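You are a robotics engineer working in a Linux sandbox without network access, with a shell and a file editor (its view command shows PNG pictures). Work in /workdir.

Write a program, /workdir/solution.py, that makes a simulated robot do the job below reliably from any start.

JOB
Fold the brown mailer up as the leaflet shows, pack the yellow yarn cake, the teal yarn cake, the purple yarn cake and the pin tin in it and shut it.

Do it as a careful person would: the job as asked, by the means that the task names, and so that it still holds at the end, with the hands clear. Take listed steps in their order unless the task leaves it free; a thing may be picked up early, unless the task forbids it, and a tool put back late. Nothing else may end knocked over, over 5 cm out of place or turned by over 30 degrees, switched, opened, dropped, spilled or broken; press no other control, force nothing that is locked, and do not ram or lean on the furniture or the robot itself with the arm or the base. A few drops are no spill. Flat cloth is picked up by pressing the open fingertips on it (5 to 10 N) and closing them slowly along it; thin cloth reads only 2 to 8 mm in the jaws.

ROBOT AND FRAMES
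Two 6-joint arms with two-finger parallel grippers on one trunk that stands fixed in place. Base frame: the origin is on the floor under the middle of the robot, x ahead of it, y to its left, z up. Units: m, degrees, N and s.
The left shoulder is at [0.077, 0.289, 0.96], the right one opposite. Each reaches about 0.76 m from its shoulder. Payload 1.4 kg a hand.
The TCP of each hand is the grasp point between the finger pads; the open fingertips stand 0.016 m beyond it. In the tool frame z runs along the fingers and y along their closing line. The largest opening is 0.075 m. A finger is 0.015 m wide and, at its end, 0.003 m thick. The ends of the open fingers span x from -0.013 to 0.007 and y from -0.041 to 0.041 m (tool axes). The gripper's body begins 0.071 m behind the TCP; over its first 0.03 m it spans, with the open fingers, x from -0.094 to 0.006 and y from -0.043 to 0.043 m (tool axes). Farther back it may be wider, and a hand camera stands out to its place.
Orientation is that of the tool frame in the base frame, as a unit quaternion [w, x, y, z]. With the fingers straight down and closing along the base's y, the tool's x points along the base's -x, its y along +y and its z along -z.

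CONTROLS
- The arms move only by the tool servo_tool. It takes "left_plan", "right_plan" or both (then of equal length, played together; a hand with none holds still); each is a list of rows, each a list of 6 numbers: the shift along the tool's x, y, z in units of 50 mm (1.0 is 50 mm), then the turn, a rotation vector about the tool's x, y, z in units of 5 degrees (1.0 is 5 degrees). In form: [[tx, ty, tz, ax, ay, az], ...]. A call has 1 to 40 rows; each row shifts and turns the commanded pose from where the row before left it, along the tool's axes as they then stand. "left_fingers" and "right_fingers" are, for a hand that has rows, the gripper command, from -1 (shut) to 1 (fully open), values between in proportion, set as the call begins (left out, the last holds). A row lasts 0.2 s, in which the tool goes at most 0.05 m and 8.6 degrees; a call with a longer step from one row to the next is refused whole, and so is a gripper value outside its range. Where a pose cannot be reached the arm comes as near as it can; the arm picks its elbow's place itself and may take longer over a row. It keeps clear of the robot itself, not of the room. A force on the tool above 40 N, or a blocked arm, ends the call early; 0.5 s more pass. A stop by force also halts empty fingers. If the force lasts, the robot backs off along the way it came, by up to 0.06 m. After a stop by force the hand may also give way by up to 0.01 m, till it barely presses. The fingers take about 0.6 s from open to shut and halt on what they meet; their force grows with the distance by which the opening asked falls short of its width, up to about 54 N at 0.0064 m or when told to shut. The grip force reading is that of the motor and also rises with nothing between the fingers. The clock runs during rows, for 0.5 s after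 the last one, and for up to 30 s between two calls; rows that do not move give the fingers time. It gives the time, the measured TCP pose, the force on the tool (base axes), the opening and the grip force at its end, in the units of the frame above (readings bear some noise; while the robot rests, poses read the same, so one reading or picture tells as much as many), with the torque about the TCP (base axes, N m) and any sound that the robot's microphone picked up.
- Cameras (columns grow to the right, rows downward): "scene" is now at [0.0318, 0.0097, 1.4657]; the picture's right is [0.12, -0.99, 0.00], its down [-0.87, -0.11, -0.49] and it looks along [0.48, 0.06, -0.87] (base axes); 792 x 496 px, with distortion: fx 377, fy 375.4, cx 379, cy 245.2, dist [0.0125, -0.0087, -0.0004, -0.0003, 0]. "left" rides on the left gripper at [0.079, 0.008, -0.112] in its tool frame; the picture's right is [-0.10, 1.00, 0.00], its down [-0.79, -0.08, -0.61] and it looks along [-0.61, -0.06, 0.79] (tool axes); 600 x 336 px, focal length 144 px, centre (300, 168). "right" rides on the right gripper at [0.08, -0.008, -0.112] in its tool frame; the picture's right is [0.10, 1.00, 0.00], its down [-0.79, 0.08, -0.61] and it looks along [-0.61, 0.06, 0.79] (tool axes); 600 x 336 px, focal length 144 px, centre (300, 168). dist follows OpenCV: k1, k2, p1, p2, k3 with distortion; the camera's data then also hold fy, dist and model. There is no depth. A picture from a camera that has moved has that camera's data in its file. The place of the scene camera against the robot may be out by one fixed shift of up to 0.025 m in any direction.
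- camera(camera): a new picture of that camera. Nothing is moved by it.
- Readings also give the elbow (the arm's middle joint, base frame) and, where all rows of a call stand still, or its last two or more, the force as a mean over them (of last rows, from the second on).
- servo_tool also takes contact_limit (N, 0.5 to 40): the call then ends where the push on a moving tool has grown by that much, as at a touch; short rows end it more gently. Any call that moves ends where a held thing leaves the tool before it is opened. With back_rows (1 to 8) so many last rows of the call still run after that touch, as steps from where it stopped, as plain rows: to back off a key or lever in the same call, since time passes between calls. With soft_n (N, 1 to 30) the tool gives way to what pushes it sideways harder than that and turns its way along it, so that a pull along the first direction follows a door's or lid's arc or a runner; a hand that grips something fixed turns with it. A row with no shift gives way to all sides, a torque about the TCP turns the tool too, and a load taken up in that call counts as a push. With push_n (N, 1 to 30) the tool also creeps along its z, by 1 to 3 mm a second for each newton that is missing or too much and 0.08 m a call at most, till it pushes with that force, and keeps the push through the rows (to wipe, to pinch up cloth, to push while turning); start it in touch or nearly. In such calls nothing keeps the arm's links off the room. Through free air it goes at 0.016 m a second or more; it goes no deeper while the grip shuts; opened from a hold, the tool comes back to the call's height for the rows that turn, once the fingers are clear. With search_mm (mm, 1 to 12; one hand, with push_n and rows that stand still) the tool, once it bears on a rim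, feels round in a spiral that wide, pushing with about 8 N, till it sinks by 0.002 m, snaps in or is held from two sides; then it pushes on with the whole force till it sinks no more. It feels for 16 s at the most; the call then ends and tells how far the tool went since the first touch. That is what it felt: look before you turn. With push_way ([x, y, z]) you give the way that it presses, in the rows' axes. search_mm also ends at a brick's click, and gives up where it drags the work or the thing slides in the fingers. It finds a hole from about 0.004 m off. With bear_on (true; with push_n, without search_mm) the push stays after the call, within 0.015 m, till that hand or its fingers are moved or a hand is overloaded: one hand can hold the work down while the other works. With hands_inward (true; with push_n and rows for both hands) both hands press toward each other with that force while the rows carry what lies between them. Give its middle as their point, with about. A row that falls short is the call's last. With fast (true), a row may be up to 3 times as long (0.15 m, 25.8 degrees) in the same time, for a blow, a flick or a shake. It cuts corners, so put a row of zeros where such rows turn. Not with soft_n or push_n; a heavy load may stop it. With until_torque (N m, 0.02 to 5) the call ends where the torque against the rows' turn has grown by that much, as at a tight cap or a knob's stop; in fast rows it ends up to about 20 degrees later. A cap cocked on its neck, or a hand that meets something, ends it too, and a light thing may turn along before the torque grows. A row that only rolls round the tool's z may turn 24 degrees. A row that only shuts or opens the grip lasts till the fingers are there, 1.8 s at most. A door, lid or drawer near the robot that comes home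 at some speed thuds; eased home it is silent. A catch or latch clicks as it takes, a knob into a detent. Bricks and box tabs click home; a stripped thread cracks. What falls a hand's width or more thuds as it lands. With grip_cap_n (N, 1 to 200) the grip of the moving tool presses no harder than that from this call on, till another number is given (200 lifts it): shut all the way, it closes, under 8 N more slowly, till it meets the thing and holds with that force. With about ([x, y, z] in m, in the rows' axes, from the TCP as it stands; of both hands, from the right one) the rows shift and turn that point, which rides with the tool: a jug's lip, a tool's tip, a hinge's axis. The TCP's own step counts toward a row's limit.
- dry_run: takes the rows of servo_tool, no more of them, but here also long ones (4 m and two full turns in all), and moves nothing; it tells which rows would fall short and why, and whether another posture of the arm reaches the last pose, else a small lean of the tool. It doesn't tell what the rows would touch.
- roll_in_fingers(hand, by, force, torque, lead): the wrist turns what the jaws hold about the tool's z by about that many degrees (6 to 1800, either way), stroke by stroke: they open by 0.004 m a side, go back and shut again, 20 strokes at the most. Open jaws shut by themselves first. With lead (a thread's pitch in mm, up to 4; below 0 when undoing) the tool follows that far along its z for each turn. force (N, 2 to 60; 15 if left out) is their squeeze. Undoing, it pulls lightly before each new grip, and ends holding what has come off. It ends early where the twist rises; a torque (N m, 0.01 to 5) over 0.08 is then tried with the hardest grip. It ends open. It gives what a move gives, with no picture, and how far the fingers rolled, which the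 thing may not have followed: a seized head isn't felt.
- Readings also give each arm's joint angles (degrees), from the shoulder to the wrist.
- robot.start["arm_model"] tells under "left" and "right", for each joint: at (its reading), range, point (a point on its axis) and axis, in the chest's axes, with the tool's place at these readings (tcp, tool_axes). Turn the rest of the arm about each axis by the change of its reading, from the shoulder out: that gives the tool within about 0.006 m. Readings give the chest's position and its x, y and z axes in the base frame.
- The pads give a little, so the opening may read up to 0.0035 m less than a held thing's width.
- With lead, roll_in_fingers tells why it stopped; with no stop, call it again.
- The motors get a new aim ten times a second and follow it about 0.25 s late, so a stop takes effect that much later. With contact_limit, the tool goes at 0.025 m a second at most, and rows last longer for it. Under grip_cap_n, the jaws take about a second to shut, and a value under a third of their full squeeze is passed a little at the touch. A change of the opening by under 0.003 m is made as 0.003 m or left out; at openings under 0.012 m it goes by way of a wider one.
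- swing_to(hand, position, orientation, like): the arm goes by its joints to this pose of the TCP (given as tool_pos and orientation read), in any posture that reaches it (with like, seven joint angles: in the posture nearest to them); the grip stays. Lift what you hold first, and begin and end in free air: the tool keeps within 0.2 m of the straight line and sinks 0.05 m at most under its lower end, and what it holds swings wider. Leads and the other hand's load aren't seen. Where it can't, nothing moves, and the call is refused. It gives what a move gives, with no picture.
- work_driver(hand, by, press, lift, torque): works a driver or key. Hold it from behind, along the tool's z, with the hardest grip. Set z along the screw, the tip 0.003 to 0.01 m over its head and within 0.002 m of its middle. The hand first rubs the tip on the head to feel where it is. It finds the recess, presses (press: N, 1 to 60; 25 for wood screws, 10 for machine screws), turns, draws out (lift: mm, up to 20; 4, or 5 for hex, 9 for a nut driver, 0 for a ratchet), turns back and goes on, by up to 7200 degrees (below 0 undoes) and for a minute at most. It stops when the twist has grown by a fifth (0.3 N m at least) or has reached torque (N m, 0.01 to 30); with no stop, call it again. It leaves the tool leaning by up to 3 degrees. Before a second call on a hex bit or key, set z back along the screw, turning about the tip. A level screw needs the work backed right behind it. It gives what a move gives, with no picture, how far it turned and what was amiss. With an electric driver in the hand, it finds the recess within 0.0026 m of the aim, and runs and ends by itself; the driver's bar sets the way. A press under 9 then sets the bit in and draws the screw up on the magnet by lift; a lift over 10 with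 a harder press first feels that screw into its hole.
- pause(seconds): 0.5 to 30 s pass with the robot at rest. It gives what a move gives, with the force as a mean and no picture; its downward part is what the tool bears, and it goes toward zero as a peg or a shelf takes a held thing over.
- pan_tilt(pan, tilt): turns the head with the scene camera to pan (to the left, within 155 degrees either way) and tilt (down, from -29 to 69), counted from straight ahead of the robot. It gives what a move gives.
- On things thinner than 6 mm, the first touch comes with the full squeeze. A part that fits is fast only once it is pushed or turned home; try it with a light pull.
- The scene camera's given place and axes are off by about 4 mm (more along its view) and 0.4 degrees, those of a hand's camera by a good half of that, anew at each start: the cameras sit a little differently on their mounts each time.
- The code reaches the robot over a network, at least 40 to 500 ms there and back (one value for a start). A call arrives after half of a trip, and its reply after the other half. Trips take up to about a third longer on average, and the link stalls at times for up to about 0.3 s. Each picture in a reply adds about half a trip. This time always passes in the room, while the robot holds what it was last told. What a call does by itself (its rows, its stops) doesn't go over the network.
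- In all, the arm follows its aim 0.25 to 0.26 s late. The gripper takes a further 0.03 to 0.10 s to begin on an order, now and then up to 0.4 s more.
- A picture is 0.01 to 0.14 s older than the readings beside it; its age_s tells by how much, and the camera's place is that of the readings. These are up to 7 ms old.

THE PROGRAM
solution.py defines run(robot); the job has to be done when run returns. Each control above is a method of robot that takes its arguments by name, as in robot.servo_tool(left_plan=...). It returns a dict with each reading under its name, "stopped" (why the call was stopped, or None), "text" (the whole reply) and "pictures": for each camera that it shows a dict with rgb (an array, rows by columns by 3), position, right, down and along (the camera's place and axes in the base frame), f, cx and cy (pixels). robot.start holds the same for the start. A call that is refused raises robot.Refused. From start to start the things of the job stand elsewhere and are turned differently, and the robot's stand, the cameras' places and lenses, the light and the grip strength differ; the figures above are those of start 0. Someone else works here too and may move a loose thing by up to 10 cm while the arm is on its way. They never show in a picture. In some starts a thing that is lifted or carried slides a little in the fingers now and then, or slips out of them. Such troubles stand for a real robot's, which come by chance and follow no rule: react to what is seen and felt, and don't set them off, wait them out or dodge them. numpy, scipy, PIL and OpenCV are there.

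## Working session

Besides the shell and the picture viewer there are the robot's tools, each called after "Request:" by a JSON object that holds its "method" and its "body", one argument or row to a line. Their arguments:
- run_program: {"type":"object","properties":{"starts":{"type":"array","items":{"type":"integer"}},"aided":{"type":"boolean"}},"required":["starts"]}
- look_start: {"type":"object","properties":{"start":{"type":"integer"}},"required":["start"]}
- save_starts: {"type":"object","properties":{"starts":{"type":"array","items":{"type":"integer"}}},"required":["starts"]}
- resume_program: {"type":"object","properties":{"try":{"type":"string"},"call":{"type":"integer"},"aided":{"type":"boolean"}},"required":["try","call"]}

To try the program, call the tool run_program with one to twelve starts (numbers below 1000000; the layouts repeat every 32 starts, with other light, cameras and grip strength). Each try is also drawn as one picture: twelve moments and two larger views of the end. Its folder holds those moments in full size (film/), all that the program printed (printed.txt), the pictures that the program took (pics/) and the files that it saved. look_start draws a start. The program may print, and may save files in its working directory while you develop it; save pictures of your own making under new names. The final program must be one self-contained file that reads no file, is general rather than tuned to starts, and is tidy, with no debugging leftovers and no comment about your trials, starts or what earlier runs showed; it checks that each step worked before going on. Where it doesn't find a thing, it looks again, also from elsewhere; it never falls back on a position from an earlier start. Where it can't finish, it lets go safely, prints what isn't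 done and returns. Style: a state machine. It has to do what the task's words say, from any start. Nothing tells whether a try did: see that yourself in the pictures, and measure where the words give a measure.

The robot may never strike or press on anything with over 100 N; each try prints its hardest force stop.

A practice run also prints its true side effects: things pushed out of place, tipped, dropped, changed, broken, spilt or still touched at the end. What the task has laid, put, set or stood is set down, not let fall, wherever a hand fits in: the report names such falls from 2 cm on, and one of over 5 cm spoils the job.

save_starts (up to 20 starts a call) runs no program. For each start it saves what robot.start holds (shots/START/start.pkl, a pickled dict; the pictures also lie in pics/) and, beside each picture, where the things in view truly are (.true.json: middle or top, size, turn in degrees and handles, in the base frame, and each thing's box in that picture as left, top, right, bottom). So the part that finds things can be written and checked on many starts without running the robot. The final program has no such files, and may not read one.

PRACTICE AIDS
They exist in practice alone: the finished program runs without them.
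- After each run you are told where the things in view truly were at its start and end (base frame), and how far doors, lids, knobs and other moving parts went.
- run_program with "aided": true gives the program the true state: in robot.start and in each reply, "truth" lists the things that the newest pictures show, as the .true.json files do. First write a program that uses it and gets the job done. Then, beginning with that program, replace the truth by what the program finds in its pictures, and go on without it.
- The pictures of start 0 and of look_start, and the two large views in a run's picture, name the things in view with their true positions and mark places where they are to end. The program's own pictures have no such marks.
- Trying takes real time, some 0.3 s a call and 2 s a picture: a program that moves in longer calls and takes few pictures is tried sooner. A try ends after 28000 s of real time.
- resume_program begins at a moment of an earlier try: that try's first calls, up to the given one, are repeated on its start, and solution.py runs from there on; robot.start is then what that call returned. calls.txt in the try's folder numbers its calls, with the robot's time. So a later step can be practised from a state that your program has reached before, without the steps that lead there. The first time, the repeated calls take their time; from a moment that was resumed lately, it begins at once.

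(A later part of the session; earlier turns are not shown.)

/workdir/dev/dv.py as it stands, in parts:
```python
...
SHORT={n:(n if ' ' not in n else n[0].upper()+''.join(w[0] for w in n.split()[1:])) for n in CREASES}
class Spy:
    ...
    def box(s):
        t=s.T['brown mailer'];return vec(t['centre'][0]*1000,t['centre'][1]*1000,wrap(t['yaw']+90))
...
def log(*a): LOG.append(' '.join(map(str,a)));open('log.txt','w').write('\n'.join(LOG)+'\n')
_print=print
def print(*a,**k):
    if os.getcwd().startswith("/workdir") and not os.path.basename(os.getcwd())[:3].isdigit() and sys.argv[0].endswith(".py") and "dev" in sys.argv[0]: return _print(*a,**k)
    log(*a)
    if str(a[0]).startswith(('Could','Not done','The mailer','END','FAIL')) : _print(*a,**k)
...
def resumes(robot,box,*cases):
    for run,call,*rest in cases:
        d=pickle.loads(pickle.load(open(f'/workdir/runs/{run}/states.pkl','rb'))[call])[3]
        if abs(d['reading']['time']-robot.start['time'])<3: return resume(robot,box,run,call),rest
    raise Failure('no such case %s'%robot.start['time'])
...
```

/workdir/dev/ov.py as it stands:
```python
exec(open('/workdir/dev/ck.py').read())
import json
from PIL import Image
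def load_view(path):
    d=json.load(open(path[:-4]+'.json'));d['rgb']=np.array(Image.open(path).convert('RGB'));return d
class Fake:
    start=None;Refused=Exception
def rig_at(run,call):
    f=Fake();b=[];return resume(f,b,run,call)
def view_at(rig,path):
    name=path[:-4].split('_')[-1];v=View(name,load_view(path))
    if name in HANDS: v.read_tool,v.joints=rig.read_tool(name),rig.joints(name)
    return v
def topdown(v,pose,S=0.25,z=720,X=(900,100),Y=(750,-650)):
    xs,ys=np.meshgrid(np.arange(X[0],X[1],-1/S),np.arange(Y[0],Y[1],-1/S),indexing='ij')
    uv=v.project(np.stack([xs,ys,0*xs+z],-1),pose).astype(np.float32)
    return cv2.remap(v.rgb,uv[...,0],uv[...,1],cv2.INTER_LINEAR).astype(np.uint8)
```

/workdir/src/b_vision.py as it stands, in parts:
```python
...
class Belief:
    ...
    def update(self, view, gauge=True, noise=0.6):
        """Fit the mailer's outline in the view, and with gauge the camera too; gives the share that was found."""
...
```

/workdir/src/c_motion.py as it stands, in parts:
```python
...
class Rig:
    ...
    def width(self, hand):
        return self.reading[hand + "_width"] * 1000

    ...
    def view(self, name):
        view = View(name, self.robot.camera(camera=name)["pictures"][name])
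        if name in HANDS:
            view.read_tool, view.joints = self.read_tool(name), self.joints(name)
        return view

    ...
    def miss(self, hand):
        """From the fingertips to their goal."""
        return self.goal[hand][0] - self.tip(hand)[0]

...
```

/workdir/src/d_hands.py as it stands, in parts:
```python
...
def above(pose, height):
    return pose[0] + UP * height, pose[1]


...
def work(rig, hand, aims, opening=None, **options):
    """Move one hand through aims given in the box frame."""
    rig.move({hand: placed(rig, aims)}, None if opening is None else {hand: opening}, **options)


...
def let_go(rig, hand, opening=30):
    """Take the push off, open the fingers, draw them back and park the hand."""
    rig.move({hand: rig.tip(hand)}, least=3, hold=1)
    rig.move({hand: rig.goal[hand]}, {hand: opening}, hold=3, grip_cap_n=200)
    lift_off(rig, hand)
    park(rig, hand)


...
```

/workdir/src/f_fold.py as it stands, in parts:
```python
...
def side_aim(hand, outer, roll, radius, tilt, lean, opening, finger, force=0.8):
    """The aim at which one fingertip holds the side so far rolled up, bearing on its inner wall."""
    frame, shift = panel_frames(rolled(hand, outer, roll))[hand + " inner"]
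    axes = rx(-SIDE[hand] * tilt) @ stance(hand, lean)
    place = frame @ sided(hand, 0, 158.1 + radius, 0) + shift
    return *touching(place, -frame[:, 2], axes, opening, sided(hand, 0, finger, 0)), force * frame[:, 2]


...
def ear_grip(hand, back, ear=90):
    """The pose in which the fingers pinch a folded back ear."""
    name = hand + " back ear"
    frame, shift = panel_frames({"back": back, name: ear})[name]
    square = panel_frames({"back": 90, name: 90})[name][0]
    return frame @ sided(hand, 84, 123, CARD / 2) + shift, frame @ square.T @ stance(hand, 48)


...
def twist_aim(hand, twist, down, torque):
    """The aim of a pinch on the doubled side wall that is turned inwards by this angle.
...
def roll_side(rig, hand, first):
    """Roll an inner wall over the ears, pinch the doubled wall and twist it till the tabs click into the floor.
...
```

```bash
cd /workdir; for s in 149 159; do echo == $s; sed -n '/>> lift the lid/,$p' runs/134_start$s/log.txt | cut -c1-200 | head -75; done
```

```text
== 149
[121] t222 >> lift the lid's edge
   pry 42.7:7 42.7:6 41.6:1
  [137] box[ 378. -103.    3.] e[-0.4 -1.3 -0.3] Rw:14/12
  [137] close True Rw:14.5/14
  [138] box[ 378. -103.    3.] e[-0.2 -1.2 -0.4] Rfe:0/3
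[138] t252 >> lift the right edge
   pry 50.8:13 50.8:13 47.3:0
  [154] box[ 378. -100.    3.] e[ 0.  -1.5 -0.5] Ri:18/16
  [154] close True Ri:17.5/17
  [155] box[ 378. -100.    3.] e[ 0.  -1.6 -0.5]
[155] t280 >> lift the left edge
   pry 50.0:9 49.3:13 47.9:4
  [169] box[ 378. -100.    3.] e[-0.5 -1.4 -0.4] Li:20/16
  [169] close True Li:20.1/20
  [170] box[ 378. -100.    3.] e[-0.5 -1.4 -0.4] Li:20/19
[170] t309 >> lift the front edge
  [182] box[ 382. -106.    5.] e[-0.3 -0.7 -0.6] front:26/24
  [183] box[ 382. -106.    5.] e[-0.3 -0.7 -0.6]
[183] t352 >> raise the back wall
  [206] box[ 376. -105.    2.] e[ 0.5 -1.3 -0.2] back:78/77 Rw:16/16
  [207] box[ 376. -105.    2.] e[ 0.3 -1.3 -0.2] tuck:0/-3
  [207] slide [ 376.3 -106.3    1.8] [390. -20.   0.]
  [216] box[386. -37.  -1.] e[-0.8 -1.5  0. ] Lfe:0/3 back:?/72 lid:?/3
  [216] slide [385.2 -38.5  -1. ] [390. -20.   0.]
  [225] box[392. -20.   0.] e[-0.8 -1.8 -0.4]
[225] t455 >> raise the front wall
  [247] box[392. -20.   0.] e[-0.9 -2.  -0.3] Lfe:-6/-3 Rfe:-6/-2 front:?/71
  [248] box[392. -20.   0.] e[-0.8 -2.1 -0.3]
[248] t505 >> fold the right ears in
  [256] box[393. -21.   0.] e[-0.6 -1.3 -0.2] front:87/86 back:73/71 Lfe:-6/-5
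  [274] box[399. -25.   0.] e[-2.1 -1.5  0.2] Lo:1/5 Lfe:-6/-3 Rfe:91/90 Rbe:82/83 front:?/74 back:?/67 Lbe:?/-4 Lw:?/-4
  [275] box[399. -25.   0.] e[-2.1 -1.5  0.2]
[275] t576 >> fold the left ears in
  [283] box[399. -25.   0.] e[-1.7 -2.1  0. ] front:87/87 back:69/66 Ri:18/18
  [301] box[400. -25.   0.] e[-0.8 -1.1  0.4] Lfe:92/90 front:?/76 Lbe:?/85
  [302] box[400. -25.   0.] e[-0.7 -1.1  0.4] Lo:0/2
[302] t647 >> raise the left wall
  [310] box[398. -25.   0.] e[-1.3 -1.4  0.5] front:87/87 Lbe:85/85 tuck:?/0
  [323] box[398. -24.   1.] e[-0.7 -2.2 -0.2] Lo:45/45 Li:22/21 front:?/76
  [324] box[398. -24.   1.] e[-0.8 -2.1 -0.2]
[324] t696 >> raise the right wall
  [330] box[399. -24.   1.] e[-1.7 -1.3  0.1] front:87/87
  [343] box[404. -28.   1.] e[-0.8 -1.5  0.2] Ro:49/50 Ri:19/20 front:?/76 Lw:?/-0
  [344] box[404. -28.   1.] e[-0.7 -1.8  0.2]
  [344] tow [403.3 -29.8   1.2] [390. -20.   0.]
  [355] box[391. -18.   0.] e[-2.1 -1.4 -0.2] Lw:?/-4
[355] t769 >> roll the right wall over
  [363] box[391. -19.   0.] e[-1.7 -2.2  0.7] front:76/76 back:80/78 tuck:0/-3 Li:22/19 Lbe:89/90 Lw:0/0
  [392] box[381. -16.   2.] e[-1.7 -2.2  0.1] Lo:42/44 Ro:52/53 Rr:35/34 Ri:73/70 Rfe:88/90 Rw:8/10 back:?/74 Lbe:?/83
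Could not roll the right wall over: the tabs of the right wall did not click into the floor
  [393] box[381. -16.   2.] e[-1.8 -2.2  0.1]
  [393] tow [379.2 -18.2   2.1] [390. -20.   0.]
  [404] box[391. -16.   0.] e[-4.3 -2.4  0.2] Lo:42/47 Lr:1/-4 Rr:35/30 Ri:73/67 back:?/71 lid:?/6 tuck:?/-0
[404] t880 >> roll the right wall over
  [410] box[393. -17.   2.] e[-2.2 -2.  -0.4] back:86/81 Lo:42/44 Lr:1/-1 Lbe:89/90
  [439] box[401. -79. -25.] e[-0.8 -1.7  0.4] front:68/76 back:76/73 lid:-1/3 Ro:38/37 Rr:32/33 Ri:67/68 Rfe:73/90 Lbe:?/85
Could not roll the right wall over: the tabs of the right wall did not click into the floor
  [440] box[401. -79. -25.] e[-0.8 -1.6  0.3]
  [440] tow [400.2 -80.6 -24.7] [390. -20.   0.]
  [455] box[393. -20.   0.] e[-2.1 -2.5 -0.1] Lo:40/43
[455] t994 >> roll the right wall over
  [463] box[395. -23.   1.] e[-2.1 -2.6  0.5] front:76/76 back:82/79 Lbe:89/90
  [492] box[404. -83. -25.] e[-2.2 -0.7 -0.4] front:69/76 back:76/72 Ro:38/43 Rr:30/14 Ri:65/36 Lbe:?/85
Could not roll the right wall over: the tabs of the right wall did not click into the floor
  [493] box[404. -83. -25.] e[-2.3 -0.9 -0.3] Ro:38/40 Ri:65/38
  [493] tow [401.7 -83.9 -25.3] [390. -20.   0.]
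  [508] box[393. -21.   0.] e[-2.2 -1.2 -0.3] Ro:38/47 Rr:30/16
[508] t1110 >> roll the right wall over
  [516] box[395. -20.   1.] e[-2.1 -1.9  0.1] front:75/76 back:83/79 Lbe:89/90
  [545] box[395. -75. -14.] e[ 0.2 -1.8 -0.2] front:68/76 Ro:40/39 Rr:33/37 Ri:71/68 Rbe:75/84 back:?/73 Lo:?/39 Lbe:?/85
Could not roll the right wall over: the tabs of the right wall did not click into the floor
Not done: roll the right wall over; roll the left wall over; pack the first thing; pack the second thing; pack the third thing; pack the fourth thing; fold the left wing; fold the right wing; fold the
END call 545
== 159
[129] t230 >> lift the lid's edge
   pry 42.7:8 42.7:8 41.5:1
  [145] box[430. -18.  -2.] e[-5.   2.1  0.3] Rw:?/14
  [145] close True Rw:14.8/15
  [146] box[430. -18.  -2.] e[-5.1  2.   0.3]
[146] t261 >> lift the right edge
   pry 51.3:17 50.2:11 46.7:0
  [162] box[430. -14.  -2.] e[-5.4  2.6  0.2] Ri:14/12
  [162] close True Ri:13.6/21
  [163] box[430. -14.  -2.] e[-5.5  2.6  0.2] Rr:-1/-3 Ri:14/17
[163] t290 >> lift the left edge
   pry 51.0:14 51.0:13 46.7:9
  [179] box[430. -15.  -2.] e[-5.7  2.3  0.1] Li:20/16
  [179] close True Li:19.9/19
  [180] box[430. -15.  -2.] e[-5.8  2.2  0.1]
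[180] t319 >> lift the front edge
  [192] box[435. -15.   1.] e[-5.6  2.8 -0.2] Rfe:0/3 front:?/24
  [193] box[435. -15.   1.] e[-5.5  2.7 -0.2]
[193] t361 >> raise the back wall
  [216] box[432. -14.   0.] e[-5.7  2.7 -0.3] Rw:17/18 back:?/75 lid:?/4 tuck:?/-3
  [217] box[432. -14.   0.] e[-5.8  2.7 -0.4] Lo:0/3
  [217] slide [426.2 -11.3  -0.4] [390. -20.   0.]
  [226] box[402. -22.   0.] e[-6.6  2.5 -0.4] front:?/27
[226] t445 >> raise the front wall
  [248] box[402. -22.   0.] e[-7.1  2.3 -0. ] Lfe:-7/-2 Rfe:-7/-1 front:?/73
  [249] box[402. -22.   0.] e[-7.2  2.2 -0. ] back:?/72
[249] t493 >> fold the right ears in
  [257] box[402. -20.   0.] e[-6.7  1.6  0.4] front:86/87 back:76/73 Lfe:-7/-4
  [275] box[404. -23.   0.] e[-6.1  2.2  0. ] Rfe:91/90 Rbe:84/86 front:?/75 back:?/68 Lbe:?/-3
  [276] box[404. -23.   0.] e[-6.   2.   0.1] Lo:1/5
[276] t563 >> fold the left ears in
  [282] box[407. -23.   0.] e[-5.7  2.5 -0.2] front:86/86 back:71/68 Lfe:-7/-7 Rw:17/15
  [300] box[406. -23.   0.] e[-6.7  2.4  0.6] Lfe:91/90 front:?/76 Lbe:?/84
  [301] box[406. -23.   0.] e[-6.5  2.3  0.6]
[301] t632 >> raise the left wall
  [309] box[405. -22.   0.] e[-6.   2.   0.4] front:87/87 back:69/67 lid:-0/1 Rr:0/-0 Ri:14/20
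  [322] box[405. -22.   1.] e[-6.8  1.7  0. ] Lo:45/46 Li:22/20 Rw:17/18 front:?/76
  [323] box[405. -22.   1.] e[-6.9  1.5  0.1] Lbe:?/82
[323] t680 >> raise the right wall
  [329] box[406. -23.   1.] e[-5.6  1.4  0.6] front:86/87 Lbe:86/84
  [342] box[407. -25.   1.] e[-5.4  2.5  0.2] Ro:49/51 Ri:19/19 front:?/75
  [343] box[407. -25.   1.] e[-5.4  2.7  0.1]
  [343] tow [401.6 -22.3   1.1] [390. -20.   0.]
  [355] box[396. -23.   0.] e[-6.   2.8 -0.2]
[355] t753 >> roll the right wall over
  [360] box[394. -24.   1.] e[-6.6  2.4  1. ] front:75/76 back:80/77 Lbe:88/90
  [389] box[377. -17.   1.] e[-5.9  2.5  0.3] Lo:42/42 Ro:52/52 Rr:40/37 Ri:73/70 Rfe:88/90 Rw:7/9 lid:?/4 Lbe:?/85
Could not roll the right wall over: the tabs of the right wall did not click into the floor
  [390] box[377. -17.   1.] e[-6.   2.4  0.3]
  [390] tow [371.  -14.6   1.3] [390. -20.   0.]
  [399] box[395. -23.   0.] e[-7.4  2.2  0.3] Lo:42/45 back:?/72
[399] t857 >> roll the right wall over
  [405] box[398. -23.   2.] e[-7.2  1.2  0.4] front:73/76 back:83/79 Lbe:88/90 Rr:?/40
  [434] box[360. -82.  -5.] e[-4.4  2.2  0.2] front:77/76 Ro:42/42 Rr:35/37 Ri:70/70 Rfe:81/90 Rbe:79/86 back:?/75 Lo:?/42 Lbe:?/84
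Could not roll the right wall over: the tabs of the right wall did not click into the floor
  [435] box[360. -82.  -5.] e[-4.4  2.3  0.2]
  [435] tow [355.6 -79.7  -4.8] [390. -20.   0.]
  [450] box[397. -21.   0.] e[-6.   1.3  0.3] Rw:7/11 back:?/72
[450] t970 >> roll the right wall over
  [455] box[399. -20.   0.] e[-7.8  1.   1.1] back:83/78 Lo:42/45 Lr:1/-3 Lbe:90/90 Rr:?/34
  [484] box[349. -74. -11.] e[-4.8  2.3 -0.2] front:85/76 Ro:37/37 Rr:37/39 Rbe:73/85 back:?/72 Lo:?/40 Lbe:?/80
Could not roll the right wall over: the tabs of the right wall did not click into the floor
  [485] box[349. -74. -11.] e[-4.8  2.3 -0.2]
  [485] tow [344.2 -71.7 -11.2] [390. -20.   0.]
  [497] box[397. -22.   0.] e[-6.1  1.4  0.1] Lo:39/42 back:?/69
[497] t1078 >> roll the right wall over
  [503] box[404. -24.   3.] e[-7.6  1.6  0.6] front:74/75 back:83/78 Lbe:88/90 Ro:?/39 Rr:?/36
  [532] box[411. -76. -17.] e[-5.3  2.1  0. ] front:68/76 Ro:37/36 Rr:38/39 Rfe:73/90 Rbe:84/86 back:?/74 Lo:?/39 Lbe:?/85
Could not roll the right wall over: the tabs of the right wall did not click into the floor
Not done: roll the right wall over; roll the left wall over; pack the first thing; pack the second thing; pack the third thing; pack the fourth thing; fold the left wing; fold the right wing; fold the
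END call 532
```

```bash
cd /workdir; cat dev/t10.py; python3 dev/t10.py 134_start149 363 384; grep -A3 ">> roll the right" runs/134_start13[67]/log.txt runs/122_start1{28,32}/log.txt | cut -c1-220
```

```text
exec(open('/workdir/dev/ov.py').read())
run=sys.argv[1];a,b=int(sys.argv[2]),int(sys.argv[3])
S=pickle.load(open(f'runs/{run}/states.pkl','rb'))
for c in range(a,b+1):
    if c not in S: continue
    r=rig_at(run,c);o,F=r.belief.box()
    print(c,*[f"{h[0]}{F.T@(r.tip(h)[0]-o)} m{F.T@r.miss(h) if r.goal[h] else ''} F{F.T@r.push[h][:3]} ft{vec(*r.reading[h+'_ft_force'])} w{r.width(h):.1f} q{np.round(r.joints(h))}" for h in HANDS if r.tip(h)[0][2]<935])
363 l[32.4 97.  35.8] m[ 1.7 -0.8  0.9] F[ 0.  0. -7.] ft[ 1.8 -1.8  6.2] w2.4 q[ 38.  33. 119.  -0. 112.  32.]
364 l[32.3 97.  35.7] m[ 1.8 -0.8  1. ] F[ 0.  0. -7.] ft[ 2.8 -1.6  3.9] w2.4 q[ 38.  33. 119.  -0. 112.  33.] r[  -1.7 -196.9   92. ] m[1.7 1.  0.9] F[0. 0. 0.] ft[-0.5 -0.7  1.4] w47.9 q[-11.  17. 151. -32.  43.  18.]
365 l[32.3 97.  35.7] m[ 1.8 -0.8  1. ] F[ 0.  0. -7.] ft[ 2.5 -2.5  4.2] w2.4 q[ 38.  33. 119.  -0. 112.  33.] r[   0.9 -194.9   35.9] m[-0.9 -0.9 -3.1] F[0. 0. 0.] ft[-2.2 -1.4  2.9] w47.9 q[-11.  35. 151. -51.  43.  19.]
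366 l[32.  97.5 35.4] m[ 2.1 -1.4  1.2] F[ 0.  0. -7.] ft[ 2.7 -0.9  3.5] w2.4 q[ 38.  33. 119.  -0. 112.  33.] r[  2.  -79.9  51.6] m[-2.  -2.  -3.8] F[-0.  -0.6 -1.9] ft[-2.5 -2.7  3.9] w47.9 q[ 34.  19. 146. -32. 101.  30.]
367 l[23.8 97.3 30.2] m[ 2.7 -2.3  1.8] F[ 0.  0. -7.] ft[0.2 0.6 9.4] w2.4 q[ 42.  33. 129. -19. 120.  33.] r[  2.  -80.5  51.1] m[-2.  -1.4 -3.3] F[-0.  -0.6 -1.9] ft[-1.1 -2.2  3.8] w47.9 q[ 35.  19. 146. -32. 101.  30.]
368 l[23.8 97.2 30.1] m[ 2.7 -2.2  1.9] F[ 0.  0. -7.] ft[-0.6  0.7 10.2] w2.4 q[ 42.  33. 129. -19. 121.  33.] r[  5.6 -79.   44.6] m[-5.6 -4.7 -6.9] F[ 0.  -0.6 -0.8] ft[-1.8 -1.1  3.7] w39.9 q[ 38.  22. 142. -28. 108.  29.]
369 l[23.8 97.4 30.1] m[ 2.7 -2.4  1.9] F[ 0.  0. -7.] ft[-1.1  0.9  9.6] w2.4 q[ 42.  33. 129. -19. 121.  33.] r[  6.9 -81.9  39.2] m[-6.9 -5.6 -8.7] F[ 0.  -0.8 -0.5] ft[-3.1 -2.1  5.3] w31.1 q[ 39.  23. 140. -26. 112.  28.]
370 l[23.9 97.6 30.1] m[ 2.6 -2.6  1.9] F[ 0.  0. -7.] ft[-0.5  1.3  9.7] w2.4 q[ 42.  33. 129. -19. 121.  33.] r[  7.  -85.5  39.5] m[ -7.  -10.3  -4.4] F[ 0.  0. -2.] ft[-0.5 -2.   1.3] w22.0 q[ 40.  25. 133. -12. 115.  27.]
371 l[23.9 97.4 30.2] m[ 2.6 -2.4  1.8] F[ 0.  0. -7.] ft[-0.4  0.1  8.9] w2.4 q[ 42.  33. 129. -19. 121.  33.] r[  3.1 -91.1  37.2] m[-3.1 -4.7 -2. ] F[ 0.  0. -6.] ft[2.  1.4 5.3] w9.5 q[ 40.  25. 133. -11. 116.  27.]
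372 l[24.8 96.4 31.1] m[-0.9  1.  -0.9] F[0. 0. 0.] ft[-1.2  0.9 -2. ] w2.4 q[ 42.  33. 129. -19. 121.  33.] r[  2.9 -91.2  37. ] m[-2.9 -4.5 -1.9] F[ 0.  0. -6.] ft[2.4 1.6 5. ] w9.5 q[ 40.  25. 133. -11. 116.  27.]
373 l[25.4 96.2 31.6] m[-1.5  1.3 -1.4] F[0. 0. 0.] ft[-0.8  0.6 -2.6] w30.4 q[ 42.  33. 129. -19. 121.  33.] r[  2.8 -91.3  36.9] m[-2.8 -4.4 -1.8] F[ 0.  0. -6.] ft[2.1 0.2 4.9] w9.1 q[ 40.  25. 133. -11. 116.  27.]
374 l[-0.7 95.7 98.9] m[-3.   1.7 -4.4] F[0. 0. 0.] ft[ 2.6 -1.6 -0.7] w30.4 q[ 45.  17. 132.  -5. 123.  36.] r[  2.6 -91.5  36.8] m[-2.6 -4.2 -1.6] F[ 0.  0. -6.] ft[1.7 1.6 5.8] w8.8 q[ 40.  25. 133. -11. 116.  27.]
375 r[  2.3 -91.8  36.6] m[-2.3 -4.  -1.5] F[ 0.  0. -6.] ft[ 2.5 -0.8  6.7] w8.8 q[ 40.  25. 133. -11. 116.  27.]
376 r[  1.5 -94.9  35.7] m[-1.5 -5.8 -3.4] F[  0.   0. -12.] ft[ 0.9 -0.4 13.8] w16.4 q[ 49.  38. 114.  15. 137.  28.]
377 r[  -2.4 -109.8   40. ] m[ 2.4 10.1 -6.9] F[ 0.  0. -6.] ft[0.5 4.5 5.6] w16.4 q[ 47.  34. 119.  11. 135.  26.]
378 r[   1.3 -103.8   41.8] m[-1.3  7.1 -7. ] F[ 0.  0. -2.] ft[0.2 0.8 4.4] w11.2 q[ 42.  25. 130.  -4. 122.  26.]
379 r[ -1.3 -97.9  35.1] m[1.3 2.1 0.1] F[ 0.  0. -2.] ft[ 2.4  2.  -0.4] w22.0 q[ 40.  24. 134. -10. 116.  26.]
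380 r[ -3.5 -94.9  33. ] m[ 3.5 -0.9  2.2] F[ 0.  0. -6.] ft[ 0.1 -0.1  6.9] w8.8 q[ 40.  25. 134. -11. 115.  27.]
381 r[ -3.6 -98.4  32.3] m[ 3.6 -2.2 -0.1] F[  0.   0. -12.] ft[ 0.9 -1.8 12.2] w18.5 q[ 49.  38. 114.  16. 136.  28.]
382 r[  -4.6 -107.8   36.1] m[ 4.6  8.2 -3. ] F[ 0.  0. -6.] ft[0.7 2.9 5.8] w18.5 q[ 48.  35. 119.  11. 134.  27.]
383 r[ -1.2 -99.6  37. ] m[ 1.2  2.8 -2.3] F[ 0.  0. -2.] ft[1.2 1.8 1.4] w11.5 q[ 42.  26. 131.  -6. 120.  27.]
384 r[ -3.  -96.8  33.9] m[3.  1.  1.2] F[ 0.  0. -2.] ft[ 0.9  2.8 -0.7] w21.7 q[ 40.  25. 133. -10. 115.  26.]
runs/134_start136/log.txt:[357] t778 >> roll the right wall over
runs/134_start136/log.txt-  [365] box[407. -32.   2.] e[-5.9 -0.8  0.8] front:85/75 back:80/79 Lbe:88/90
runs/134_start136/log.txt-   ![378] None ['heard: click, click']
runs/134_start136/log.txt-  [389] box[397. -35.   5.] e[-6.2 -0.3  0.4] Lo:45/46 Lr:1/1 Ro:90/90 Rr:92/85 Ri:87/90 Rbe:90/90 Rw:10/11 front:?/93 back:?/89 Lbe:?/87
--
runs/134_start137/log.txt:[406] t906 >> roll the right wall over
runs/134_start137/log.txt-  [413] box[397. -37.   0.] e[-4.2 -0.2  1.2] back:82/79 tuck:0/-3 Lbe:90/90 Ro:?/53 Rr:?/-1 Ri:?/20
runs/134_start137/log.txt-   ![432] None ['heard: click, click']
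runs/134_start137/log.txt-  [437] box[384. -38.   1.] e[-4.5  0.5  0.3] Lo:43/45 Ro:90/90 Rr:78/35 Ri:102/65 Rbe:90/84 Rw:4/9 front:?/81 lid:?/7 tuck:?/-0 Lbe:?/81
--
runs/122_start128/log.txt:[332] t739 >> roll the right wall over
runs/122_start128/log.txt-  [339] box[404. -14.   3.] e[-9.6  0.2  0.3] front:82/76 back:81/79 Lbe:87/90 Lw:0/0
runs/122_start128/log.txt-   ![352] None ['heard: click, click']
runs/122_start128/log.txt-  [363] box[395. -11.   4.] e[-8.2 -0.7  0. ] Lo:43/46 Ro:90/99 Rr:92/90 Ri:87/90 Rfe:90/99 Rbe:90/97 Rw:4/6 front:?/81 back:?/88 Lbe:?/86
--
runs/122_start132/log.txt:[330] t818 >> roll the right wall over
runs/122_start132/log.txt-  [338] box[403. -25.   0.] e[-13.1   1.7   0.8] back:80/79 Lbe:89/90 Lw:0/0
runs/122_start132/log.txt-   ![351] None ['heard: click, click']
runs/122_start132/log.txt-  [362] box[400. -23.   1.] e[-12.8   0.9   0.9] Lo:44/43 Ro:90/100 Rr:92/90 Ri:87/90 Rfe:89/100 Rbe:90/97 Rw:12/12 front:?/79 back:?/89 Lbe:?/86
```

```bash
cd /workdir; ls runs/134_start149/film runs/134_start149/pics | head -30; sed -n 360,384p runs/134_start149/calls.txt | cut -c1-170
```

```text
runs/134_start149/film:
00_0s.png
01_76s.png
02_223s.png
03_328s.png
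04_505s.png
05_647s.png
06_744s.png
07_825s.png
08_966s.png
09_1062s.png
10_1187s.png
11_1198s.png

runs/134_start149/pics:
000_left.json
000_left.png
000_right.json
000_right.png
000_scene.json
000_scene.png
006_scene.json
006_scene.png
007_scene.json
007_scene.png
009_left.json
009_left.png
012_left.json
012_left.png
014_left.json
360 778.3 s servo_tool
361 780.5 s servo_tool
362 782.1 s servo_tool
363 782.2 s camera
364 785.5 s servo_tool
365 787.5 s servo_tool
366 793.7 s servo_tool
367 795.3 s servo_tool
368 797.1 s servo_tool
369 798.7 s servo_tool
370 800.7 s servo_tool
371 803.3 s servo_tool
372 804.8 s servo_tool
373 806.1 s servo_tool
374 808.6 s servo_tool
375 811.2 s servo_tool
376 819.3 s servo_tool
377 821.5 s servo_tool
378 823.1 s servo_tool
379 825.1 s servo_tool
380 827.7 s servo_tool
381 832.3 s servo_tool
382 834.5 s servo_tool
383 836.3 s servo_tool
384 838.3 s servo_tool
```

```bash
cd /workdir; short(){ python3 dev/t10.py $1 $2 $3 | sed 's/l\[.*r\[/r[/; s/q\[.*//' ; }; echo 159; short 134_start159 362 374; echo 136; short 134_start136 367 379; echo 137; short 134_start137 415 433; echo 132;  short 122_start132 340 352
```

```text
159
362 r[  -0.1 -196.6   31. ] m[0.1 0.8 1.8] F[0. 0. 0.] ft[-0.4 -1.4  2.6] w47.8 
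363 r[  0.6 -79.1  48.7] m[-0.6 -2.8 -0.9] F[ 0.  -0.6 -1.9] ft[-1.9 -1.3  3.6] w47.9 
364 r[  0.2 -80.1  48. ] m[-0.2 -1.8 -0.2] F[ 0.  -0.6 -1.9] ft[-1.7 -1.5  3.2] w47.9 
365 r[  2.3 -80.3  41.3] m[-2.3 -3.4 -3.7] F[-0.  -0.6 -0.8] ft[-1.6 -2.   3.4] w39.9 
366 r[  4.3 -83.4  36.6] m[-4.3 -4.1 -6.1] F[-0.  -0.8 -0.5] ft[-2.4 -1.3  5.3] w31.1 
367 r[  4.7 -86.9  36.8] m[-4.7 -8.8 -1.6] F[ 0.  0. -2.] ft[-1.6 -2.6  1.1] w22.4 
368 r[  0.2 -92.3  34.1] m[-0.2 -3.4  1. ] F[ 0.  0. -6.] ft[ 0.9 -1.   4.9] w9.2 
369 r[  0.1 -92.5  34. ] m[-0.1 -3.3  1.1] F[ 0.  0. -6.] ft[2.  0.1 5.7] w9.2 
370 r[ -0.1 -92.5  33.9] m[ 0.1 -3.3  1.2] F[ 0.  0. -6.] ft[2.1 0.2 5.4] w9.0 
371 r[ -0.2 -92.6  33.9] m[ 0.2 -3.2  1.3] F[ 0.  0. -6.] ft[ 2.1 -0.3  7. ] w8.8 
372 r[ -0.3 -92.5  33.9] m[ 0.3 -3.2  1.3] F[ 0.  0. -6.] ft[ 1.  -0.7  6.8] w8.8 
373 r[ -0.7 -96.1  34.5] m[ 0.7 -4.5 -2.2] F[  0.   0. -12.] ft[ 0.6 -0.9 12.2] w17.9 
374 r[  -3.2 -106.1   38.4] m[ 3.2  6.5 -5.3] F[ 0.  0. -6.] ft[0.9 3.3 5.4] w17.7 
136
367 r[  -0.6 -195.4   29.7] m[ 0.6 -0.5  3.2] F[0. 0. 0.] ft[-1.  -0.2  3.1] w47.9 
368 r[  2.9 -78.7  48.8] m[-2.9 -3.2 -1. ] F[-0.  -0.6 -1.9] ft[-2.3 -0.6  3.2] w47.9 
369 r[  2.7 -80.   48. ] m[-2.7 -1.9 -0.2] F[-0.  -0.6 -1.9] ft[-0.8 -1.1  3.8] w47.9 
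370 r[  4.2 -80.1  40.8] m[-4.2 -3.6 -3.1] F[-0.  -0.6 -0.8] ft[-2.6 -2.2  2.7] w40.0 
371 r[  6.1 -83.7  34. ] m[-6.1 -3.8 -3.5] F[ 0.  -0.8 -0.5] ft[-2.9 -2.4  3.8] w31.0 
372 r[  2.2 -88.9  33.4] m[-2.2 -6.9  1.7] F[ 0.  0. -2.] ft[-0.9 -1.   1.4] w22.3 
373 r[ -0.6 -94.9  31.9] m[ 0.6 -0.8  3.3] F[ 0.  0. -6.] ft[2.9 0.  5.3] w9.0 
374 r[ -0.6 -94.9  31.9] m[ 0.6 -0.9  3.3] F[ 0.  0. -6.] ft[-0.4  0.5  6.8] w9.0 
375 r[ -0.6 -94.8  31.8] m[ 0.6 -1.   3.3] F[ 0.  0. -6.] ft[1.6 0.9 6.8] w9.0 
376 r[ -0.6 -94.7  31.8] m[ 0.6 -1.1  3.3] F[ 0.  0. -6.] ft[3.2 0.8 6.5] w9.0 
377 r[ -0.6 -94.5  31.8] m[ 0.6 -1.3  3.4] F[ 0.  0. -6.] ft[1.3 0.2 5.7] w9.0 
   ![0] None ['heard: click, click']
378 r[  1.  -97.9  29.3] m[-1.  -2.7  2.9] F[  0.   0. -12.] ft[ 0.6 -2.5 13.4] w20.2 
379 r[  -1.8 -103.1   29.4] m[1.8 3.5 3.7] F[ 0.  0. -6.] ft[1.8 4.4 2.7] w21.2 
137
415 r[  -0.6 -194.5   35. ] m[ 0.6 -1.3 -2.1] F[0. 0. 0.] ft[-1.3  1.1  2.7] w47.9 
416 r[  2.5 -77.6  51.3] m[-2.5 -4.3 -3.5] F[ 0.  -0.6 -1.9] ft[-2.5 -1.   3.7] w47.9 
417 r[  2.4 -78.8  50.6] m[-2.4 -3.1 -2.8] F[ 0.  -0.6 -1.9] ft[-0.7 -1.5  2.9] w47.9 
418 r[  5.3 -79.4  42.3] m[-5.3 -4.3 -4.6] F[-0.  -0.6 -0.8] ft[-2.2 -1.8  2.6] w40.1 
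419 r[  6.6 -83.1  35.6] m[-6.6 -4.4 -5.1] F[-0.  -0.8 -0.5] ft[-1.9 -1.6  3.7] w30.9 
420 r[  3.9 -87.8  35. ] m[-3.9 -8.   0.2] F[ 0.  0. -2.] ft[-1.2 -1.8  1.6] w22.4 
421 r[  2.1 -93.4  33.9] m[-2.1 -2.3  1.2] F[ 0.  0. -6.] ft[1.5 0.2 3.6] w9.2 
422 r[  2.  -93.6  33.8] m[-2.  -2.1  1.4] F[ 0.  0. -6.] ft[1.8 1.5 3.9] w8.8 
423 r[  1.9 -93.6  33.7] m[-1.9 -2.1  1.4] F[ 0.  0. -6.] ft[1.7 0.  4.8] w8.8 
424 r[  1.8 -93.7  33.6] m[-1.8 -2.   1.6] F[ 0.  0. -6.] ft[0.7 0.4 3.7] w8.8 
425 r[  1.7 -93.8  33.5] m[-1.7 -1.9  1.7] F[ 0.  0. -6.] ft[1.6 0.7 5. ] w8.8 
426 r[  1.8 -98.1  33.1] m[-1.8 -2.5 -0.9] F[  0.   0. -12.] ft[ 1.3 -2.5 12.6] w19.0 
427 r[  -0.1 -103.    34.7] m[ 0.1  3.4 -1.6] F[ 0.  0. -6.] ft[0.9 4.2 3.6] w19.0 
428 r[  0.7 -99.   35.7] m[-0.7  2.3 -1. ] F[ 0.  0. -2.] ft[1.5 2.2 1.2] w11.9 
429 r[ -2.  -97.4  31.7] m[2.  1.7 3.5] F[ 0.  0. -2.] ft[ 2.1  2.5 -0.3] w21.8 
430 r[ -3.1 -96.3  30.7] m[3.1 0.5 4.4] F[ 0.  0. -6.] ft[-2.2 -1.9 11.5] w9.2 
431 r[ -1.6 -96.   28.2] m[ 1.6 -4.6  4.1] F[  0.   0. -12.] ft[-0.7 -3.4 12.2] w21.1 
   ![0] None ['heard: click, click']
432 r[  -6.  -102.9   28.9] m[6.  3.3 4.2] F[ 0.  0. -6.] ft[0.8 4.9 1.7] w21.4 
433 r[ -4.1 -98.4  31.3] m[4.1 1.7 3.4] F[ 0.  0. -2.] ft[1.8 1.4 0. ] w12.2 
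132
340 r[   3.4 -194.9   32. ] m[-3.4 -0.9  0.9] F[0. 0. 0.] ft[-1.8 -0.3  2.2] w47.7 
341 r[  3.8 -79.1  48.3] m[-3.8 -2.8 -0.5] F[ 0.  -0.6 -1.9] ft[-2.  -1.5  3.6] w47.7 
342 r[  3.6 -80.3  47.9] m[-3.6 -1.6 -0.1] F[ 0.  -0.6 -1.9] ft[-1.9 -0.6  3.2] w47.7 
343 r[  5.9 -81.   40.1] m[-5.9 -2.7 -2.5] F[-0.  -0.6 -0.8] ft[-2.3 -1.6  3.5] w40.0 
344 r[  7.  -84.3  34. ] m[-7.  -3.2 -3.5] F[-0.  -0.8 -0.5] ft[-2.6 -1.   2.5] w31.1 
345 r[  3.1 -88.2  33.8] m[-3.1 -7.5  1.3] F[ 0.  0. -2.] ft[-1.9 -1.1  1.8] w22.2 
346 r[  1.7 -92.8  32. ] m[-1.7 -2.9  3.2] F[ 0.  0. -6.] ft[1.  0.1 5.9] w8.9 
347 r[  1.6 -92.9  31.8] m[-1.6 -2.8  3.4] F[ 0.  0. -6.] ft[ 1.6 -0.2  5. ] w9.2 
348 r[  1.6 -93.   31.6] m[-1.6 -2.7  3.5] F[ 0.  0. -6.] ft[ 0.  -0.8  5.3] w9.2 
349 r[  1.5 -93.   31.5] m[-1.5 -2.7  3.6] F[ 0.  0. -6.] ft[ 1.  -0.2  5.2] w9.2 
350 r[  1.7 -93.   31.5] m[-1.7 -2.7  3.7] F[ 0.  0. -6.] ft[ 0.9 -0.4  6.7] w9.2 
   ![0] None ['heard: click, click']
351 r[  4.  -96.7  30.8] m[-4.  -3.9  1.5] F[  0.   0. -12.] ft[ 0.5 -2.7 12.9] w20.4 
352 r[   0.3 -102.6   32. ] m[-0.3  3.   1.1] F[ 0.  0. -6.] ft[0.8 2.8 3.5] w20.0 
```

```bash
cd /workdir; python3 -c "
from PIL import Image
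im=Image.open('runs/134_start149/film/07_825s.png');print(im.size)"
```

```text
(640, 400)
```

View /workdir/runs/134_start149/film/07_825s.png

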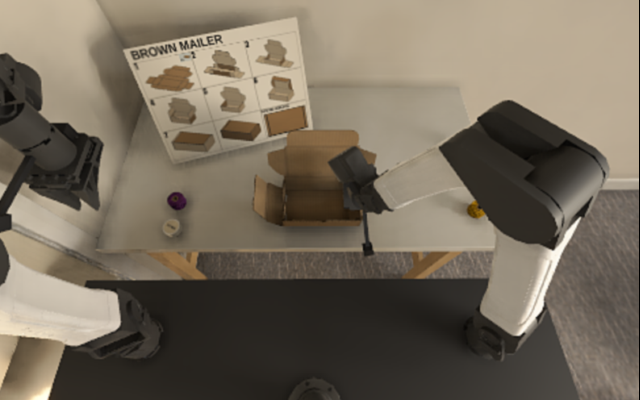

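```bash
cd /workdir; cat >> dev/dv.py <<'E'

def traced(rig,f,names,cams=('scene','right'),hand='right'):
    _w=work
    def w(rig_,h,*a,**k):
        _w(rig_,h,*a,**k)
        if rig.tip(h)[0][2]>800: return
        got={}
        for c in cams: rig.view(c);got.update(rig.robot.fresh)
        o,F=rig.belief.box()
        log(f'[{rig.robot.n}] {h[0]} m{F.T@rig.miss(hand) if rig.goal[hand] else ""} w{rig.width(hand):.1f}',*[f'{SHORT[n]}:{got[n]:.0f}' for n in names if n in got],rig.robot.box(),rig.clicks)
    globals()['work']=w
    try: f()
    finally: globals()['work']=_w
RN=['right outer','right rim','right inner','right front ear','right back ear','front','back','right wing']
E
cat > solution.py <<'E'
exec(open('/workdir/dev/dv.py').read())
@dev
def run(robot,box):
    rig,r=resumes(robot,box,('134_start149',355,0),('134_start159',355,0))
    traced(rig,lambda:roll_side(rig,'right',True),RN)
E
grep -n "tow\|>> roll the r" runs/134_start13[67]/log.txt runs/122_start1{28,32}/log.txt | cut -c1-120
```

```text
runs/134_start136/log.txt:64:  [323] tow [402.8 -22.5   3.6] [390. -20.   0.]
runs/134_start136/log.txt:70:[357] t778 >> roll the right wall over
runs/134_start136/log.txt:75:  [390] tow [390.9 -35.4   5.5] [403. -20.   0.]
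runs/134_start136/log.txt:108:  [570] tow [409.  -30.8   0.3] [403. -20.   0.]
runs/134_start137/log.txt:81:[406] t906 >> roll the right wall over
runs/134_start137/log.txt:86:  [438] tow [379.2 -37.3   1.3] [403. -20.   0.]
runs/134_start137/log.txt:93:  [480] tow [395.1 -20.4  -2.4] [403. -20.   0.]
runs/134_start137/log.txt:105:  [521] tow [396.1 -18.7   0.3] [403. -20.   0.]
runs/134_start137/log.txt:117:  [571] tow [396.7 -20.6   0.1] [403. -20.   0.]
runs/122_start128/log.txt:45:  [234] tow [401.6 -21.5   1.4] [390. -20.   0.]
runs/122_start128/log.txt:51:  [276] tow [400.3 -20.5  -0.2] [390. -20.   0.]
runs/122_start128/log.txt:61:[332] t739 >> roll the right wall over
runs/122_start128/log.txt:66:  [364] tow [386.9 -11.5   4. ] [403. -20.   0.]
runs/122_start128/log.txt:83:  [437] tow [396.9 -18.8   0.1] [403. -20.   0.]
runs/122_start128/log.txt:106:  [582] tow [415.8 -19.8  -0.7] [403. -20.   0.]
runs/122_start132/log.txt:49:  [260] tow [402.7 -26.2   3. ] [390. -20.   0.]
runs/122_start132/log.txt:55:  [295] tow [401.6 -13.8   0.1] [390. -20.   0.]
runs/122_start132/log.txt:61:[330] t818 >> roll the right wall over
runs/122_start132/log.txt:66:  [363] tow [387.3 -21.9   1.9] [403. -20.   0.]
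runs/122_start132/log.txt:93:  [475] tow [396.8 -17.7  -1.1] [403. -20.   0.]
runs/122_start132/log.txt:102:  [556] tow [410.1 -17.5   0.7] [403. -20.   0.]
runs/122_start132/log.txt:111:  [636] tow [411.2 -25.    0.1] [403. -20.   0.]
```

Request:
{"method": "resume_program", "body": {
  "try": "134_start149",
  "call": 355,
  "aided": true
}}

```text
start 149: the program ran to its end; ended at 863 s after 85 calls; force stops 0; side effects: none; picture: runs/135_start149/film.png
truly, at the start (base frame, m): brown mailer middle [0.438, -0.264, 0.721], turned -15.0 degrees; yellow yarn cake middle [0.37, -0.434, 0.734], turned 167.0 degrees; brown mailer inside top [0.439, -0.26, 0.723], turned -15.0 degrees; teal yarn cake middle [0.576, -0.459, 0.734], turned 64.0 degrees; purple yarn cake middle [0.356, 0.023, 0.734], turned -97.0 degrees; pin tin middle [0.33, 0.092, 0.73], turned -118.0 degrees; brown mailer left front ear middle [0.303, -0.309, 0.721], turned to -0.0 degrees (shut 90.0, open 0.0); brown mailer front wall middle [0.417, -0.342, 0.721], turned to 0.0 degrees (shut 90.0, open 0.0); brown mailer left lid wing middle [0.378, -0.081, 0.721], turned to 0.0 degrees (shut 90.0, open 0.0); brown mailer left outer wall middle [0.318, -0.231, 0.721], turned to -0.0 degrees (shut 90.0, open 0.0); brown mailer left wall top middle [0.289, -0.224, 0.721], turned to -0.0 degrees (shut 90.0, open 0.0); brown mailer left back ear middle [0.345, -0.157, 0.721], turned to 0.0 degrees (shut 90.0, open 0.0); brown mailer left inner wall middle [0.261, -0.216, 0.721], turned to -0.0 degrees (shut 90.0, open 0.0); brown mailer lid middle [0.48, -0.11, 0.721], turned to -0.0 degrees (shut 90.0, open 0.0); brown mailer tuck flap middle [0.5, -0.038, 0.721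], turned to -0.0 degrees (shut 90.0, open 0.0); brown mailer right front ear middle [0.532, -0.372, 0.721], turned to -0.0 degrees (shut 90.0, open 0.0)
truly, at the end (base frame, m): brown mailer middle [0.377, -0.012, 0.721], turned -88.0 degrees; yellow yarn cake middle [0.37, -0.434, 0.734], turned 167.0 degrees; brown mailer inside top [0.381, -0.012, 0.723], turned -88.0 degrees; teal yarn cake middle [0.576, -0.459, 0.734], turned 64.0 degrees; purple yarn cake middle [0.398, 0.351, 0.734], turned -97.0 degrees; pin tin middle [0.323, 0.349, 0.73], turned -118.0 degrees; brown mailer left inner wall middle [0.373, 0.141, 0.785], turned to 21.3 degrees (shut 90.0, open 0.0); brown mailer right wall top middle [0.382, -0.143, 0.767], turned to 36.5 degrees (shut 90.0, open 0.0); brown mailer right inner wall middle [0.381, -0.119, 0.778], turned to 73.1 degrees (shut 90.0, open 0.0); brown mailer left wall top middle [0.373, 0.128, 0.76], turned to 1.1 degrees (shut 90.0, open 0.0); brown mailer right lid wing middle [0.454, -0.116, 0.826], turned to 8.0 degrees (shut 90.0, open 0.0); brown mailer right outer wall middle [0.381, -0.127, 0.742], turned to 51.8 degrees (shut 90.0, open 0.0); brown mailer right front ear middle [0.346, -0.109, 0.75], turned to 88.4 degrees (shut 90.0, open 0.0); brown mailer left lid wing middle [0.45, 0.096, 0.826], turned to 0.0 degrees (shut 90.0, open 0.0); brown mailer left outer wall middle [0.374, 0.106, 0.739], turned to 42.2 degrees (shut 90.0, open 0.0); brown mailer left front ear middle [0.34, 0.081, 0.75], turned to 91.2 degrees (shut 90.0, open 0.0)
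truly, parts that move: brown mailer left front ear turns from 90 (shut) to 0 (open) degrees: -0 at the start, -17.6 to 157.1 on the way, 91.2 at the end; brown mailer front wall turns from 90 (shut) to 0 (open) degrees: 0 at the start, 0 to 142.6 on the way, 81.7 at the end; brown mailer left lid wing turns from 90 (shut) to 0 (open) degrees: 0 at the start, 0 to 0 on the way, 0 at the end; brown mailer left outer wall turns from 90 (shut) to 0 (open) degrees: -0 at the start, -0.1 to 83.6 on the way, 42.2 at the end; brown mailer left wall top turns from 90 (shut) to 0 (open) degrees: -0 at the start, -0.2 to 6.3 on the way, 1.1 at the end; brown mailer left back ear turns from 90 (shut) to 0 (open) degrees: 0 at the start, -1.1 to 146.1 on the way, 87 at the end; brown mailer left inner wall turns from 90 (shut) to 0 (open) degrees: -0 at the start, -0.2 to 44.5 on the way, 21.3 at the end; brown mailer lid turns from 90 (shut) to 0 (open) degrees: -0 at the start, -4.2 to 5 on the way, -0.5 at the end
FAILURE the tabs of the right wall did not click into the floor
END call 440
```

```bash
cd /workdir; cat runs/135*/log.txt
```

```text
[359] l m[-1.6  1.7 -2. ] w29.7 front:76 back:69 [391. -18.   0.] 0
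[365] l m[-1.8  1.9 -2.5] w29.7 front:76 back:69 [392. -16.   0.] 0
[368] l m[-1.8  2.1 -2.8] w29.7 front:76 back:80 [392. -17.   1.] 0
  [369] box[392. -17.   1.] e[-2.7 -2.2  0.4] front:76/76 back:80/78 lid:-0/3 tuck:0/-3 Lo:44/47 Li:22/18 Lfe:92/90 Lbe:89/90 Ro:?/52 Ri:?/18 Rfe:?/90 Rbe:?/84 Rw:?/16
[373] r m[-0.6  0.7 -2. ] w47.9 Ro:49 Rr:1 Ri:19 back:81 [392. -17.   1.] 0
[376] r m[-2.  -1.7 -3.7] w47.9 Ro:91 Rr:51 Ri:45 Rfe:95 [391. -17.   1.] 0
[379] l m[-1.7 -0.9 -3.1] w47.9 Ro:90 Rr:53 Ri:45 Rfe:94 Rbe:90 Rw:1 [389. -17.   2.] 0
[382] r m[-5.4 -4.3 -7.4] w39.9 Ro:90 Rr:54 Ri:59 Rfe:94 Rbe:90 [389. -17.   2.] 0
[385] r m[-7.4 -5.2 -8.8] w31.1 Ro:90 Rr:56 Ri:76 Rfe:95 [389. -16.   2.] 0
[388] r m[-6.1 -9.8 -4. ] w22.0 Ro:90 Rr:49 Ri:100 Rfe:93 Rw:1 [388. -16.   1.] 0
[391] r m[-2.5 -4.3 -2.1] w9.5 Ro:91 Rr:52 Ri:124 Rfe:90 Rw:2 [388. -16.   1.] 0
[398] r m[-1.3 -5.4 -3.9] w16.1 Ro:90 Rr:59 Ri:121 Rfe:90 front:81 back:91 Rw:5 [388. -16.   1.] 0
[401] r m[ 3.4 12.1 -7.2] w16.1 Ro:90 Rr:59 Ri:120 Rfe:90 front:81 back:91 Rw:6 [380. -35.   1.] 0
[404] r m[-1.1  9.6 -8.4] w10.9 Ro:90 Rr:59 Ri:120 Rfe:90 front:81 back:91 Rw:6 [384. -28.   1.] 0
[407] r m[ 0.6  3.8 -0.3] w21.7 Ro:90 Rr:48 Ri:109 Rfe:90 front:81 back:80 Rw:8 [384. -27.   1.] 0
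[410] r m[ 3.6 -0.4  2.4] w9.1 Ro:91 Rr:56 Ri:123 Rfe:90 front:81 back:80 Rw:8 [382. -20.   1.] 0
[413] r m[ 4.  -1.5  0.3] w18.9 Ro:90 Rr:59 Ri:120 Rfe:90 front:82 back:81 Rw:8 [383. -19.   2.] 0
[416] r m[ 4.7  8.5 -2.9] w18.2 Ro:90 Rr:60 Ri:120 Rfe:90 front:82 back:81 Rw:8 [379. -30.   2.] 0
[419] r m[ 1.4  4.2 -1.8] w11.9 Ro:90 Rr:60 Ri:120 Rfe:90 front:82 back:81 Rw:8 [381. -20.   2.] 0
[422] r m[3.  0.1 1.4] w21.7 Ro:89 Rr:49 Ri:110 Rfe:89 front:82 back:81 Rw:8 [380. -23.   2.] 0
[425] r m[ 4.2 -0.8  3.5] w9.1 Ro:91 Rr:56 Ri:123 Rfe:90 front:82 back:81 Rw:8 [380. -19.   3.] 0
[428] r m[ 6.6 -1.1  5.3] w20.6 Ro:90 Rr:65 Ri:114 Rfe:90 front:82 back:82 Rw:8 [380. -19.   3.] 0
[431] r m[7.  7.7 1.7] w20.6 Ro:90 Rr:60 Ri:119 Rfe:90 front:82 back:82 Rw:8 [376. -27.   3.] 0
[434] r m[4.4 2.6 2.7] w12.3 Ro:90 Rr:60 Ri:119 Rfe:90 front:82 back:82 Rw:8 [378. -19.   3.] 0
[437] r m[ 0.1  1.  -1.6] w33.9 Ro:87 Rr:47 Ri:95 Rfe:89 front:82 back:81 Rw:8 [380. -27.   4.] 0
  [440] box[377. -12.   2.] e[-1.  -2.6 -0. ] Lo:42/43 Ro:52/53 Rr:36/36 Ri:73/69 Rfe:88/90 Rw:8/12 back:?/74 Lbe:?/85
FAILURE the tabs of the right wall did not click into the floor
END call 440
```

```bash
cd /workdir; cat > dev/p_roll.py <<'E'
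exec(open('/workdir/dev/dv.py').read())
def st(rig,hand,tag):
    got={}
    for c in ('scene',hand): rig.view(c);got.update(rig.robot.fresh)
    o,F=rig.belief.box();p,R=rig.tip(hand);cl=F.T@R[:,1];cl*=np.sign(cl[1])
    _print(tag,f'z{(p-o)[2]:.1f} tw{SIDE[hand]*np.arcsin(cl[2])/RAD:.0f} w{rig.width(hand):.1f} f{rig.reading[hand+"_finger_force"]:.0f} Fz{rig.reading[hand+"_ft_force"][2]:.0f}',*[f'{SHORT[n]}:{got[n]:.1f}' for n in (hand+' outer',hand+' rim',hand+' inner','front') if n in got],'c',rig.clicks)
def start_roll(rig,hand,first):
    holder, clicks = OTHER[hand], rig.clicks
    (hold_back_ear if first else hold_side)(rig, holder)
    start = side_aim(hand, 25, 24, 37, 50, 36, 48, -1)[:2]
    work(rig, hand, above(start, 60), 48, step=30)
    work(rig, hand, start, step=15)
    for stage in ROLL:
        work(rig, hand, [side_aim(hand, outer, roll, 37, tilt, lean, opening, -1, 2 if 40 < roll < 120 else 1)
                         for outer, roll, tilt, lean, opening in stage], stage[-1][4], step=8, hold=3)
        if first and stage is ROLL[0]:
            work(rig, holder, (*ear_grip(holder, 89), -7 * UP), least=3)
E
cat > solution.py <<'E'
exec(open('/workdir/dev/p_roll.py').read())
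@dev
def run(robot,box):
    rig,r=resumes(robot,box,('134_start149',355,0),('134_start159',355,0))
    hand='right'
    start_roll(rig,hand,True)
    for grip in range(2):
        work(rig, hand, twist_aim(hand, 5, 2, 0), 22, least=4, hold=3, grip_cap_n=200);st(rig,hand,'open')
        work(rig, hand, twist_aim(hand, 5, 6, 400), 0, hold=8);st(rig,hand,'pinch')
        if not grip: let_go(rig, 'left')
        work(rig, hand, twist_aim(hand, 5, 24, 400), least=3,hold=2);st(rig,hand,'press')
        for twist, torque in TWISTS:
            work(rig, hand, twist_aim(hand, twist, 24, torque), least=3, hold=1);st(rig,hand,twist)
        work(rig, hand, twist_aim(hand, 26, 6, 600), 0, least=4, hold=3, grip_cap_n=15)
        work(rig, hand, twist_aim(hand, 10, 2, 0), 0, least=4, hold=1)
E
```

```text
(no output)
```

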